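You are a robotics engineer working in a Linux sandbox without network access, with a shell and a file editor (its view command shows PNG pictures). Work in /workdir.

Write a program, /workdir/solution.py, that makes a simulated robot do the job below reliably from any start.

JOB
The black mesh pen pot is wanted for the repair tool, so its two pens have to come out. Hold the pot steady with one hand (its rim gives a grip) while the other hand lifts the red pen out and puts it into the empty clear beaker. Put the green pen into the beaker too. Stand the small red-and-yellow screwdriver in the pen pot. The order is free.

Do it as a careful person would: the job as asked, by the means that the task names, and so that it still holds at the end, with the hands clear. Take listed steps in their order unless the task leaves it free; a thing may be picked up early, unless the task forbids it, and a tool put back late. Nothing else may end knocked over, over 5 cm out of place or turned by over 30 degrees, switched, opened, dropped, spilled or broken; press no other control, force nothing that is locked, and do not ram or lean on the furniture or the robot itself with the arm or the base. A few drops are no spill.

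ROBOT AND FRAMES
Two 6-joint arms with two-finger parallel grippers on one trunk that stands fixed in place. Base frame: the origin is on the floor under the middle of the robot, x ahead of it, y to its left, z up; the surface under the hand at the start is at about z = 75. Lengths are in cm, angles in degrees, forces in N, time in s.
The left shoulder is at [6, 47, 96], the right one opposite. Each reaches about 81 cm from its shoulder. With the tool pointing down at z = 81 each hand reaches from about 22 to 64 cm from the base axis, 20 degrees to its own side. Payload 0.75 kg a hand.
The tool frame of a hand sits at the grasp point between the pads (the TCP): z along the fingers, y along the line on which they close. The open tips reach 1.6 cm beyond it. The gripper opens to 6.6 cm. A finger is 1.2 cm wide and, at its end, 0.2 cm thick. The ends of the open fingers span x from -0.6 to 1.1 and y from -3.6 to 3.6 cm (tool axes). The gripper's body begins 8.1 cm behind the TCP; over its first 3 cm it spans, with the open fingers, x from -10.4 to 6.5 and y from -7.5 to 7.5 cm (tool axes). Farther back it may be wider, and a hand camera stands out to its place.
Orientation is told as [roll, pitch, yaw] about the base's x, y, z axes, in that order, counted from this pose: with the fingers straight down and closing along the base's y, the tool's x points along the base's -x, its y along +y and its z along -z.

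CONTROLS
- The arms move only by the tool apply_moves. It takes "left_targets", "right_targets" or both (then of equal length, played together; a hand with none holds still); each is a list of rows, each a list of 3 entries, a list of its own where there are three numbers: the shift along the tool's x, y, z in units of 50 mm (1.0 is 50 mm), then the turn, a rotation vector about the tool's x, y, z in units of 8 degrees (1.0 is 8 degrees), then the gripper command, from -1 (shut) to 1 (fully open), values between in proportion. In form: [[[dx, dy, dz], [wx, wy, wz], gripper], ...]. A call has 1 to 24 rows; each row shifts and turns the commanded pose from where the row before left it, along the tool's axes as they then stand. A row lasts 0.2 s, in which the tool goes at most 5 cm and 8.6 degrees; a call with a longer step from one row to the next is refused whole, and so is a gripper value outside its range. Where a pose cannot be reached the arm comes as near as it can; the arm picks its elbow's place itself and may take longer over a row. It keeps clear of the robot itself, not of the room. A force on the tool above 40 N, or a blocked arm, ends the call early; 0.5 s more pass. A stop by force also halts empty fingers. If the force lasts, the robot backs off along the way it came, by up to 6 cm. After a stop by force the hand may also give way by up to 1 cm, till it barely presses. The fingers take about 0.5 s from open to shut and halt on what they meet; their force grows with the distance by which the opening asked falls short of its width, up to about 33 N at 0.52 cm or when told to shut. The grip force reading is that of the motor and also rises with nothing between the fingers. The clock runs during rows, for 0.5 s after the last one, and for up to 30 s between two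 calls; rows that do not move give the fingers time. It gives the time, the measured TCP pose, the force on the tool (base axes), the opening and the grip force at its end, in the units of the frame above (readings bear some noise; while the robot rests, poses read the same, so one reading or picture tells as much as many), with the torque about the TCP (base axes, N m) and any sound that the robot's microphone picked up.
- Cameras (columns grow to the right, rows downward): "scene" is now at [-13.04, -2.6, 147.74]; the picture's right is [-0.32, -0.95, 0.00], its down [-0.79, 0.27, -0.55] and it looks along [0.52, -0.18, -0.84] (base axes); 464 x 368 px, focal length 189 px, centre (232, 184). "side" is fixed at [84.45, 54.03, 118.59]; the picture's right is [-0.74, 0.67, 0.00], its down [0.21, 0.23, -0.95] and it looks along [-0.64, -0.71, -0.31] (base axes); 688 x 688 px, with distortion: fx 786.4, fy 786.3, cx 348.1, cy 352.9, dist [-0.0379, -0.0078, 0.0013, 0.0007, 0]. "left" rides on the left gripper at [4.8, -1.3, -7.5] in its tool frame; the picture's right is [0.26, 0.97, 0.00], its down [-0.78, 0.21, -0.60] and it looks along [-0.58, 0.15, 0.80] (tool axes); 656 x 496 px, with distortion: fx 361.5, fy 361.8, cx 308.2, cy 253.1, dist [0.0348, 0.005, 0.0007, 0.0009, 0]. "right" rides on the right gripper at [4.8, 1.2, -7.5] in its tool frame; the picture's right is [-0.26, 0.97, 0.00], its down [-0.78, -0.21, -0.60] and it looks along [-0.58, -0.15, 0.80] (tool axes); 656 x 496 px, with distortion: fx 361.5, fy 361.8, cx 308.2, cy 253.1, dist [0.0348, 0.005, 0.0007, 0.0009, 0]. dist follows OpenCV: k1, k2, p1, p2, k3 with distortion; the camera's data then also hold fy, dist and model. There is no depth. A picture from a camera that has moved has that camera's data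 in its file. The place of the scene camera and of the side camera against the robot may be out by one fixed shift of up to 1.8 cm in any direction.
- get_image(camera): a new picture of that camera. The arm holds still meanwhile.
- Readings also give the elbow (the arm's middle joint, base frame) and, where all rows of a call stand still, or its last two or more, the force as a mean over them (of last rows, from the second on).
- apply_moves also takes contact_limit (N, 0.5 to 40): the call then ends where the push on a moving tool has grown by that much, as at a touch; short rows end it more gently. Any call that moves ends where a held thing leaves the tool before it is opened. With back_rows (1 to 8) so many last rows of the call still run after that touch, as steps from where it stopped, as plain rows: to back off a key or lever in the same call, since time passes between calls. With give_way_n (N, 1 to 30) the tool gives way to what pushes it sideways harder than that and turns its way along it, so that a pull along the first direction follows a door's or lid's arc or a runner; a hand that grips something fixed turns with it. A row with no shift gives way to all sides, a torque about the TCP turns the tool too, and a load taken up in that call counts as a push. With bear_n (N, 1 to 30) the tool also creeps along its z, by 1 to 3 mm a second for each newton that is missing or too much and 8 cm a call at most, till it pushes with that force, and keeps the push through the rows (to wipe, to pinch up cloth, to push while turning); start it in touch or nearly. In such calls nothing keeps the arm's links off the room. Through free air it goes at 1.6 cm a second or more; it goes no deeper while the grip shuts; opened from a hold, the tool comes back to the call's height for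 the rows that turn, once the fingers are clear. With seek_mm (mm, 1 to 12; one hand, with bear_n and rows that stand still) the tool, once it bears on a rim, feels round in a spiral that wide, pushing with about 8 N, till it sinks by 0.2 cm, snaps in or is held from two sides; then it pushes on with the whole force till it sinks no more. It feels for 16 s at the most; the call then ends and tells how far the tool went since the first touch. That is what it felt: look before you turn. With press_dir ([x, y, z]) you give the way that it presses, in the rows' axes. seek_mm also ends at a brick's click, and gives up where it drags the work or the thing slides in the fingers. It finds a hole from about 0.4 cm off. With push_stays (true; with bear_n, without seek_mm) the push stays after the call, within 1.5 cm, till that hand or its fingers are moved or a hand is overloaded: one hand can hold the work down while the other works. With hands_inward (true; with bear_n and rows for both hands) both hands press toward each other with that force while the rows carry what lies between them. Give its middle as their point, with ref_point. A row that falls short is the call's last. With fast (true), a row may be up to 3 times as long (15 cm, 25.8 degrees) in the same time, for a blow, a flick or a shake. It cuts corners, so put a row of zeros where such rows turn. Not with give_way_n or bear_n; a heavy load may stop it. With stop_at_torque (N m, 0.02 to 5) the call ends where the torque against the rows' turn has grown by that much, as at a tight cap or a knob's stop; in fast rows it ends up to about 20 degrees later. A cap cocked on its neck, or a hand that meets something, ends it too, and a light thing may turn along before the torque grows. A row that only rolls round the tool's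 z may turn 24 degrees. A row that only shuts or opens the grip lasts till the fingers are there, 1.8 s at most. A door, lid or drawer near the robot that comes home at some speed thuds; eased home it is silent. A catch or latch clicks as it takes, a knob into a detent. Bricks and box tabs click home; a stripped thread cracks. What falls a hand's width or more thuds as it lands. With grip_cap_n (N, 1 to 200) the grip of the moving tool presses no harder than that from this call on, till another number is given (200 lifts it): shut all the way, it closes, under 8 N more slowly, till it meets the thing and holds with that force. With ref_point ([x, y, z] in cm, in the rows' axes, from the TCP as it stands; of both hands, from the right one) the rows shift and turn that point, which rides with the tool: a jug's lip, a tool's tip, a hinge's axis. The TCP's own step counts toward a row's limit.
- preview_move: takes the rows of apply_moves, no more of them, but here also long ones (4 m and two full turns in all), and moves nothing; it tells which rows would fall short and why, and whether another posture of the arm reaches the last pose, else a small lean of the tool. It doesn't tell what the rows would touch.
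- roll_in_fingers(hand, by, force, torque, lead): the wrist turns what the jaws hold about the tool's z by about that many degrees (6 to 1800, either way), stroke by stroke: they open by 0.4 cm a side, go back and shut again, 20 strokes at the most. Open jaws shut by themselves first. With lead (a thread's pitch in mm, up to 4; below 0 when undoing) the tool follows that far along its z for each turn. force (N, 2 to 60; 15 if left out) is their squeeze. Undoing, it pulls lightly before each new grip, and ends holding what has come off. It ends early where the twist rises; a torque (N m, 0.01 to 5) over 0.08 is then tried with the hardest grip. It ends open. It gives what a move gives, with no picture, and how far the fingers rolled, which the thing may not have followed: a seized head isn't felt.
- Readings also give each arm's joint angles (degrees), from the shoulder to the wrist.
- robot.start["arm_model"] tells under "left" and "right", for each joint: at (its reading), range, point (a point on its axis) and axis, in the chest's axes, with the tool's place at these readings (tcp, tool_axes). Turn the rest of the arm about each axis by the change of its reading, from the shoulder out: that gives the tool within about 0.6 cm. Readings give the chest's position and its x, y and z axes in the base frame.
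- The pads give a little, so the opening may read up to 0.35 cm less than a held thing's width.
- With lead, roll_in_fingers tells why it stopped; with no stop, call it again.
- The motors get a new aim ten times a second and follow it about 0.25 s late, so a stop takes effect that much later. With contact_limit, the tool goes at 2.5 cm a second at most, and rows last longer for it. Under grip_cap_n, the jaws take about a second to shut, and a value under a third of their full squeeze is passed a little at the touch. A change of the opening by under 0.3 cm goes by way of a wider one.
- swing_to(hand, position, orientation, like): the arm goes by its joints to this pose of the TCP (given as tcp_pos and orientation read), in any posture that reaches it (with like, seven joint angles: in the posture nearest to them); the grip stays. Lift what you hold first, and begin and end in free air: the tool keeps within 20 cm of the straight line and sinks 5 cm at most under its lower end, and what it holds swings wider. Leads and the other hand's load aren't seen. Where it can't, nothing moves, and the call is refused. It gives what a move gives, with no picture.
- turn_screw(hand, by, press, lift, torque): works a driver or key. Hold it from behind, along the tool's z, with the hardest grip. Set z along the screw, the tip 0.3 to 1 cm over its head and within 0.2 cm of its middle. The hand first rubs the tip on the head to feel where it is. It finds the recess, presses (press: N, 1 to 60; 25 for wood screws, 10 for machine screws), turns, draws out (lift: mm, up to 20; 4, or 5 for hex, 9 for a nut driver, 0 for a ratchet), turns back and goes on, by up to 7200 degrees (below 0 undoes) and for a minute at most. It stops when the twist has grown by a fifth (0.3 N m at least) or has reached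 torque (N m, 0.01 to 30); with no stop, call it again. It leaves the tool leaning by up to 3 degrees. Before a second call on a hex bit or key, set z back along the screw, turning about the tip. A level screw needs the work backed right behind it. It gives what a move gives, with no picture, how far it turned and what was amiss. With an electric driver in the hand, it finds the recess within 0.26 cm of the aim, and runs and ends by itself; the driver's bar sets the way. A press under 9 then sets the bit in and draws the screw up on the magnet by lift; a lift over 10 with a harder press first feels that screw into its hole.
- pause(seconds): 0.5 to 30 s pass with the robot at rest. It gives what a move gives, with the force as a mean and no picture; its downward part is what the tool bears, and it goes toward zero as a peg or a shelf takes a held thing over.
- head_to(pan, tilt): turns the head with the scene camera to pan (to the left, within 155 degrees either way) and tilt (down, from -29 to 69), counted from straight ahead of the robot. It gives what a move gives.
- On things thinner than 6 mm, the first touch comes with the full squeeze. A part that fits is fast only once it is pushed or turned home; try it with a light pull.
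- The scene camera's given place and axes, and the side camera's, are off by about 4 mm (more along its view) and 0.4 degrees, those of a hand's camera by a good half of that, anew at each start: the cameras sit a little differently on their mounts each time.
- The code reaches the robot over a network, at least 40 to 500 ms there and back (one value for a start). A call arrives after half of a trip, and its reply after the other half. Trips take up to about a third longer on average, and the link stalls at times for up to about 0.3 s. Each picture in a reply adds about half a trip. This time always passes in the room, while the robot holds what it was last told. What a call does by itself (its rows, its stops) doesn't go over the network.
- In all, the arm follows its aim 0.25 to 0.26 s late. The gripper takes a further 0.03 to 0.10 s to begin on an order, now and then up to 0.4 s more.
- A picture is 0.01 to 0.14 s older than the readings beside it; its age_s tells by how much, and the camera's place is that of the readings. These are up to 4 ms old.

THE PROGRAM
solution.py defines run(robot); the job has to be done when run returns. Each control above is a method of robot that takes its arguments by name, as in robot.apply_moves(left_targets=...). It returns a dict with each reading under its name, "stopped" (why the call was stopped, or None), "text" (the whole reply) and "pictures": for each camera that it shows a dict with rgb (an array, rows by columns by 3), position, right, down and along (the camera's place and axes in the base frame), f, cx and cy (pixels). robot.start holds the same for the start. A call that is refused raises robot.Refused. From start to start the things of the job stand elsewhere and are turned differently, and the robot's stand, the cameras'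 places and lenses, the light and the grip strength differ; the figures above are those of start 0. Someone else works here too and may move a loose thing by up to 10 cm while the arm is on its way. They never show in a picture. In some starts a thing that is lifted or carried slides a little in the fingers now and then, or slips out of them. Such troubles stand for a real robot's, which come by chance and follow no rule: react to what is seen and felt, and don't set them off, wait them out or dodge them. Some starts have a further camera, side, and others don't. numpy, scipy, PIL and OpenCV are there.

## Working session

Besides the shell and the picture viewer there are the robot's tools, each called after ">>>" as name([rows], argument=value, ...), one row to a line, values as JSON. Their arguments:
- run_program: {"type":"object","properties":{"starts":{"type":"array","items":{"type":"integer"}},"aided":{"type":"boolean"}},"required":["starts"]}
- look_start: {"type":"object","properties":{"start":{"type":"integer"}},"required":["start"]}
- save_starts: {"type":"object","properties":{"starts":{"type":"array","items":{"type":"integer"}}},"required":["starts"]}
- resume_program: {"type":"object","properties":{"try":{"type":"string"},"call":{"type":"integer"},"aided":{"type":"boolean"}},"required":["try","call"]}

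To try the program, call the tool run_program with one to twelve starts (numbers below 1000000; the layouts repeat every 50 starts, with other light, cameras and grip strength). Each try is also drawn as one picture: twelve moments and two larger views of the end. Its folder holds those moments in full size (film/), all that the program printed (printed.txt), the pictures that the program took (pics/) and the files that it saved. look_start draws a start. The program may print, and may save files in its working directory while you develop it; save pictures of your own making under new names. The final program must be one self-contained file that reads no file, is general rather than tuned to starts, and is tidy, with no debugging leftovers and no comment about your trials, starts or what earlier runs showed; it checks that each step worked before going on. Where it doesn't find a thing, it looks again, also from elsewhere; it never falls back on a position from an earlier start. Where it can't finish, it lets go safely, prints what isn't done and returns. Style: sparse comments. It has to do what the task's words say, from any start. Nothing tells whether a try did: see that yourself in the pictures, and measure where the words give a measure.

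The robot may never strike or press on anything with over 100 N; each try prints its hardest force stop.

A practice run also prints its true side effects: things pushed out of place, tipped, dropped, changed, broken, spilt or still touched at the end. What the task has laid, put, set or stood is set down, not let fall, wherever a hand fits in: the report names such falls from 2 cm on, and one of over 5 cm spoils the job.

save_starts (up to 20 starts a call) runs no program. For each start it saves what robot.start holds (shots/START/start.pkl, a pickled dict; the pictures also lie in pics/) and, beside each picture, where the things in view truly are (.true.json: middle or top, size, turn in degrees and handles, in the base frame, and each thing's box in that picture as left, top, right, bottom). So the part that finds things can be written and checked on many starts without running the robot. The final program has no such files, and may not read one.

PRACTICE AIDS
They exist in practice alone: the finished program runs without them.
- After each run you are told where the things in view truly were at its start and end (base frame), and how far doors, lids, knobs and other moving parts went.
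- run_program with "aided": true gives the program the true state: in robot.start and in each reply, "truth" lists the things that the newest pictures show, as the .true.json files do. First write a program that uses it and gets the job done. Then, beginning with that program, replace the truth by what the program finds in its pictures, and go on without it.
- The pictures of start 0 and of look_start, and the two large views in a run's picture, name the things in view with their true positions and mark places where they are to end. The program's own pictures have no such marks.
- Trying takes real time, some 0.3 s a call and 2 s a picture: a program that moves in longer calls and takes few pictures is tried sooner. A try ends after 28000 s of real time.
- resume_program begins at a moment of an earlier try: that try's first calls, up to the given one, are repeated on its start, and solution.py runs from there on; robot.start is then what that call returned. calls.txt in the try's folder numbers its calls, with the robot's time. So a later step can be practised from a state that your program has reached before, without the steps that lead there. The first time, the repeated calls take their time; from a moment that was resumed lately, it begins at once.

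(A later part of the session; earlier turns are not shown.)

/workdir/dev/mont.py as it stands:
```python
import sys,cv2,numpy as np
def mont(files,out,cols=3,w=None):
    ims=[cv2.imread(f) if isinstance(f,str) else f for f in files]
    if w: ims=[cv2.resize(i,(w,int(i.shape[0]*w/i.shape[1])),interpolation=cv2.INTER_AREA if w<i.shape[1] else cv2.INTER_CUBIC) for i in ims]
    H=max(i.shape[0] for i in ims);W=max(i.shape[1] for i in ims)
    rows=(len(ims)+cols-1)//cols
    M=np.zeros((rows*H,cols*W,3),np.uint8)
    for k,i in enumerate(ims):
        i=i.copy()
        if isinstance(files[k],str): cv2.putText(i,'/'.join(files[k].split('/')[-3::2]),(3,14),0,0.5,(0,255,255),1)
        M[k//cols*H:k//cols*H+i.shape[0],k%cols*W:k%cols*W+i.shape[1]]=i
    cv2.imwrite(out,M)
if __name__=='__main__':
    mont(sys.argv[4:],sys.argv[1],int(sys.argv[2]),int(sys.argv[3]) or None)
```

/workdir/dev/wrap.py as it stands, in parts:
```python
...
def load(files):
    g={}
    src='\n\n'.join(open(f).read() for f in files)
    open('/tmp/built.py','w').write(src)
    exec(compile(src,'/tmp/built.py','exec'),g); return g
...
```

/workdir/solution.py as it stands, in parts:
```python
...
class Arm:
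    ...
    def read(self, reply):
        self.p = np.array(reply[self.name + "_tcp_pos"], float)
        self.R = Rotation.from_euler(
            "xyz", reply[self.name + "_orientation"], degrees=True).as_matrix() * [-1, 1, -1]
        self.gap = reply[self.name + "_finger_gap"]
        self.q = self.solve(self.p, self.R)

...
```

View /workdir/runs/095_start517/film.png

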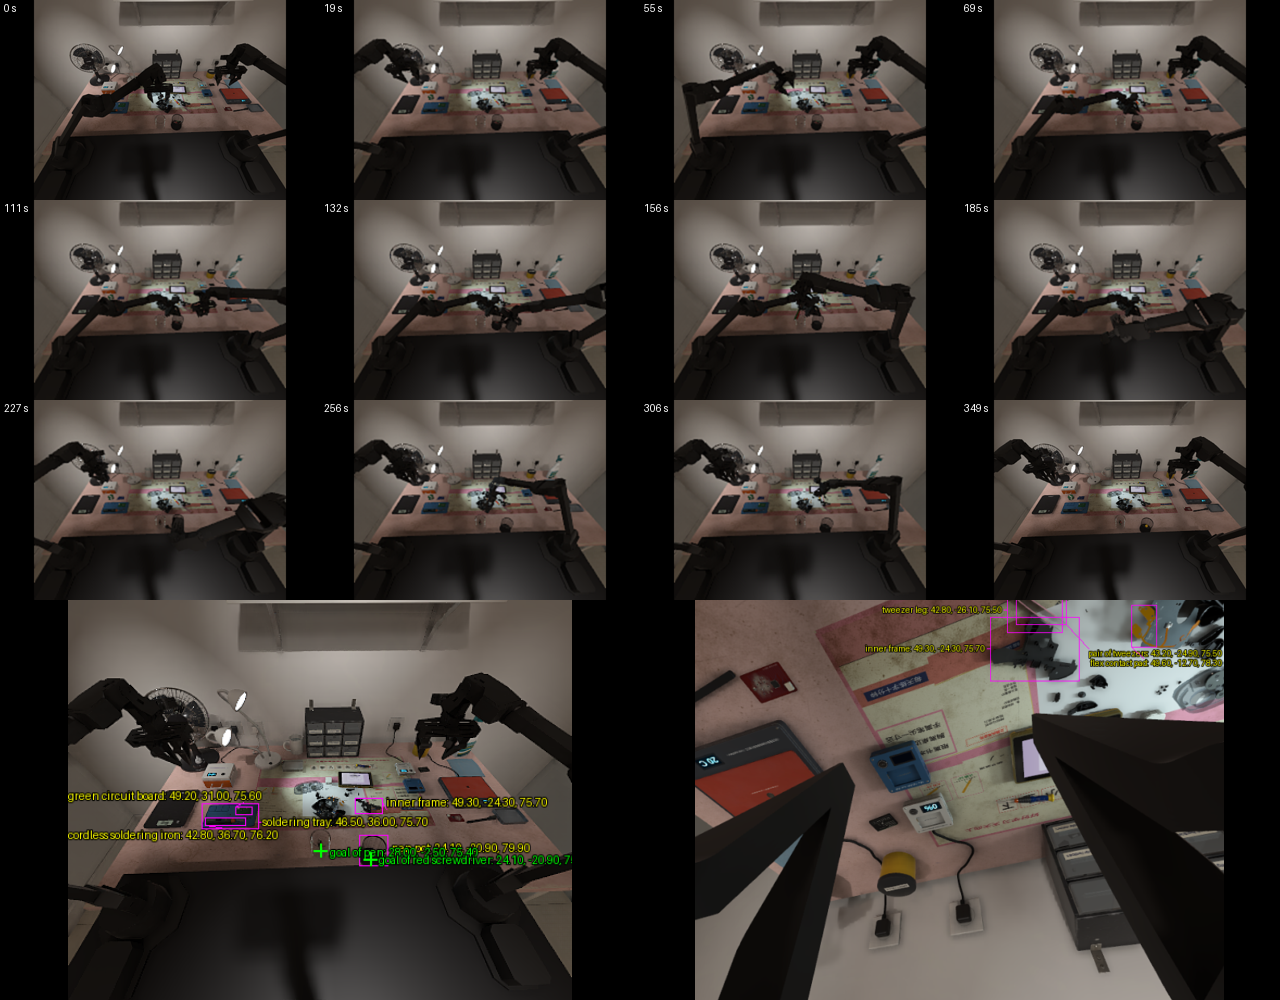

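View /workdir/runs/095_start498/film.png

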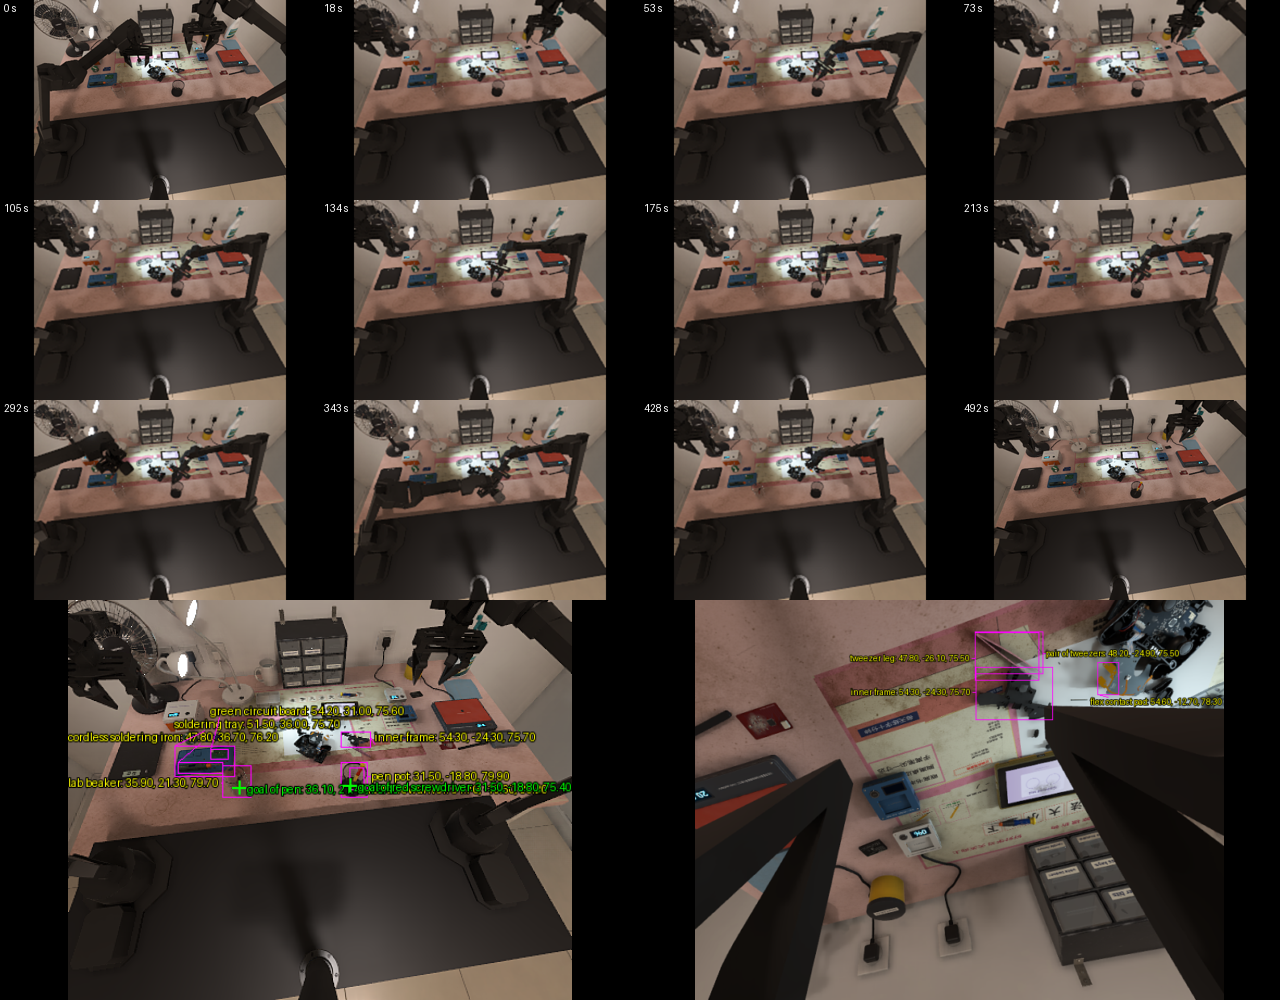

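```bash
cd /workdir && awk '{print substr($0,1,170)}' runs/095_start517/calls.txt | sed -n 108,140p; python dev/mont.py /tmp/m.png 3 520 runs/095_start517/film/08_227s.png runs/095_start517/film/09_256s.png runs/095_start517/film/11_349s.png runs/095_start517/pics/117_right.png runs/095_start517/pics/119_right.png runs/095_start517/pics/123_right.png runs/095_start517/pics/125_right.png runs/095_start517/pics/127_right.png runs/095_start517/pics/130_right.png; cat runs/095_start498/printed.txt
```

```text
108 262.0 s apply_moves
109 262.1 s get_image
110 264.8 s apply_moves
111 264.8 s get_image
112 274.5 s apply_moves
113 276.1 s apply_moves
114 276.1 s get_image
115 277.7 s apply_moves
116 277.8 s get_image
117 279.2 s apply_moves
118 279.3 s get_image
119 281.3 s apply_moves
120 281.4 s get_image
121 282.8 s apply_moves
122 282.9 s get_image
123 284.3 s apply_moves
124 285.4 s apply_moves
125 287.6 s apply_moves
126 287.7 s get_image
127 289.3 s apply_moves
128 290.7 s apply_moves
129 292.1 s apply_moves
130 293.3 s apply_moves
131 294.5 s apply_moves
132 295.6 s apply_moves
133 298.2 s apply_moves
134 300.0 s apply_moves
135 304.0 s apply_moves
136 306.4 s apply_moves
137 306.5 s get_image
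138 312.7 s apply_moves
139 313.9 s apply_moves
140 314.0 s get_image
Setback: no free pose to look from.
Setback: no free pose to look from.
Setback: no free pose to look from.
Setback: no free pose to look from.
Done: both pens are in the beaker and the screwdriver stands in the pen pot.
```

View /tmp/m.png

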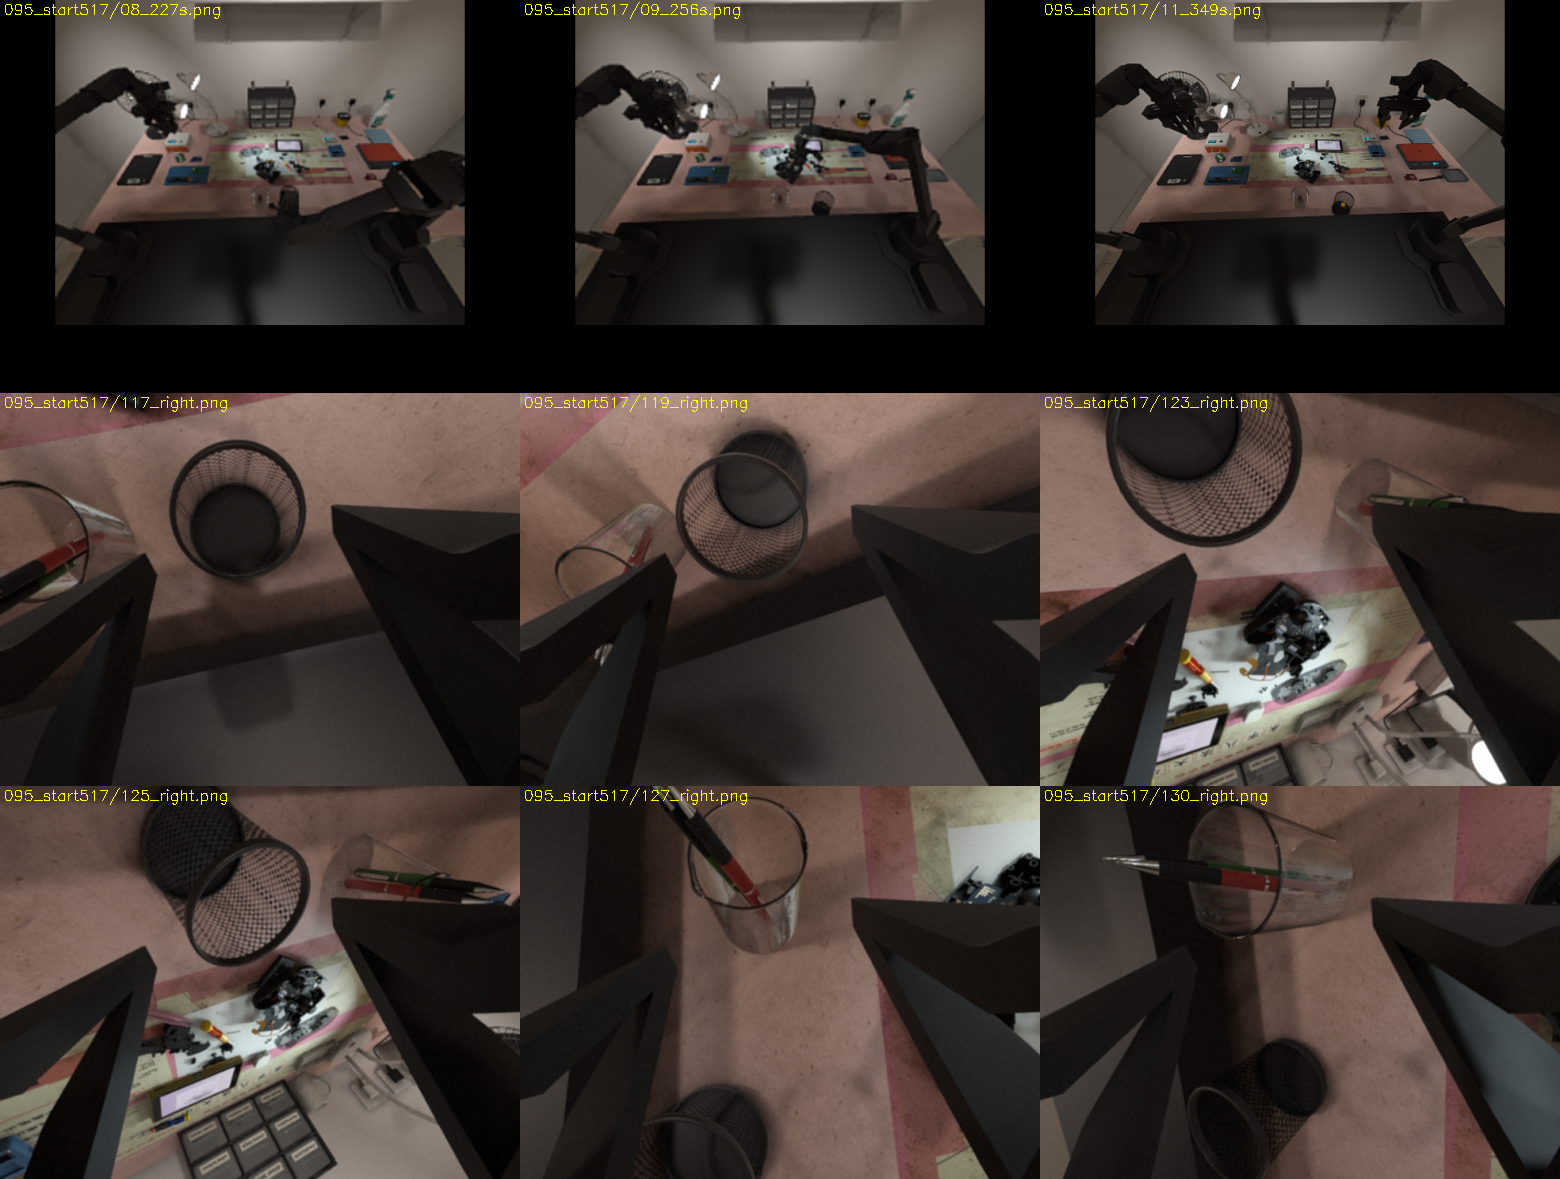

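```bash
cd /workdir && python - <<'E'
import json, numpy as np
C=np.array([[-0.26,0.97,0],[-0.78,-0.21,-0.60],[-0.58,-0.15,0.80]]).T
c=np.array([4.8,1.2,-7.5])
for n in (117,119,123,125,127,130,132):
    d=json.load(open(f'runs/095_start517/pics/{n}_right.json'))
    R=np.array([d['right'],d['down'],d['along']]).T@np.linalg.inv(C)
    p=np.array(d['position'])-R@c
    tips=[p+R@np.array([0,s*3.6,1.6]) for s in (-1,1)]
    print(n, 'tcp',p.round(1),'z axis',R[:,2].round(2),'tips',[t.round(1).tolist() for t in tips])
E
sed -n 84,107p runs/095_start517/calls.txt; python -c "import ast;ast.parse(open('/workdir/solution.py').read());print('ok')"; cmp solution.py runs/095_start517/solution.py && echo "same as tested"
```

```text
117 tcp [ 23.6 -14.7  92.8] z axis [ 0.43 -0.16 -0.89] tips [[24.1, -11.4, 90.6], [24.4, -18.5, 92.0]]
119 tcp [ 27.9 -18.2  93.5] z axis [ 0.02  0.15 -0.99] tips [[28.8, -14.6, 92.5], [27.0, -21.4, 91.4]]
123 tcp [ 25.6 -20.5  91.7] z axis [ 0.01  0.48 -0.88] tips [[27.3, -22.5, 88.8], [23.9, -17.0, 91.8]]
125 tcp [ 21.  -25.6  91.8] z axis [ 0.18  0.5  -0.85] tips [[22.5, -27.8, 89.0], [20.0, -21.8, 92.0]]
127 tcp [ 30.1 -11.2  91.4] z axis [-0.    0.75 -0.66] tips [[26.6, -10.4, 89.8], [33.6, -9.5, 90.9]]
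130 tcp [35.2 -6.5 90.4] z axis [-0.51  0.45 -0.73] tips [[31.3, -6.5, 90.9], [37.4, -5.0, 87.5]]
132 tcp [31.1 -2.8 92.5] z axis [-0.26  0.15 -0.96] tips [[27.3, -3.5, 91.7], [34.0, -1.7, 90.2]]
84 208.2 s get_image
85 211.6 s apply_moves
86 211.7 s get_image
87 217.1 s apply_moves
88 217.2 s get_image
89 219.6 s apply_moves
90 221.6 s apply_moves
91 227.1 s apply_moves
92 228.7 s apply_moves
93 232.7 s apply_moves
94 232.8 s get_image
95 235.9 s apply_moves
96 235.9 s get_image
97 241.8 s apply_moves
98 243.4 s apply_moves
99 243.5 s get_image
100 246.6 s apply_moves
101 246.7 s get_image
102 252.3 s apply_moves
103 252.3 s get_image
104 256.0 s apply_moves
105 256.1 s get_image
106 258.8 s apply_moves
107 258.9 s get_image
ok
same as tested
```

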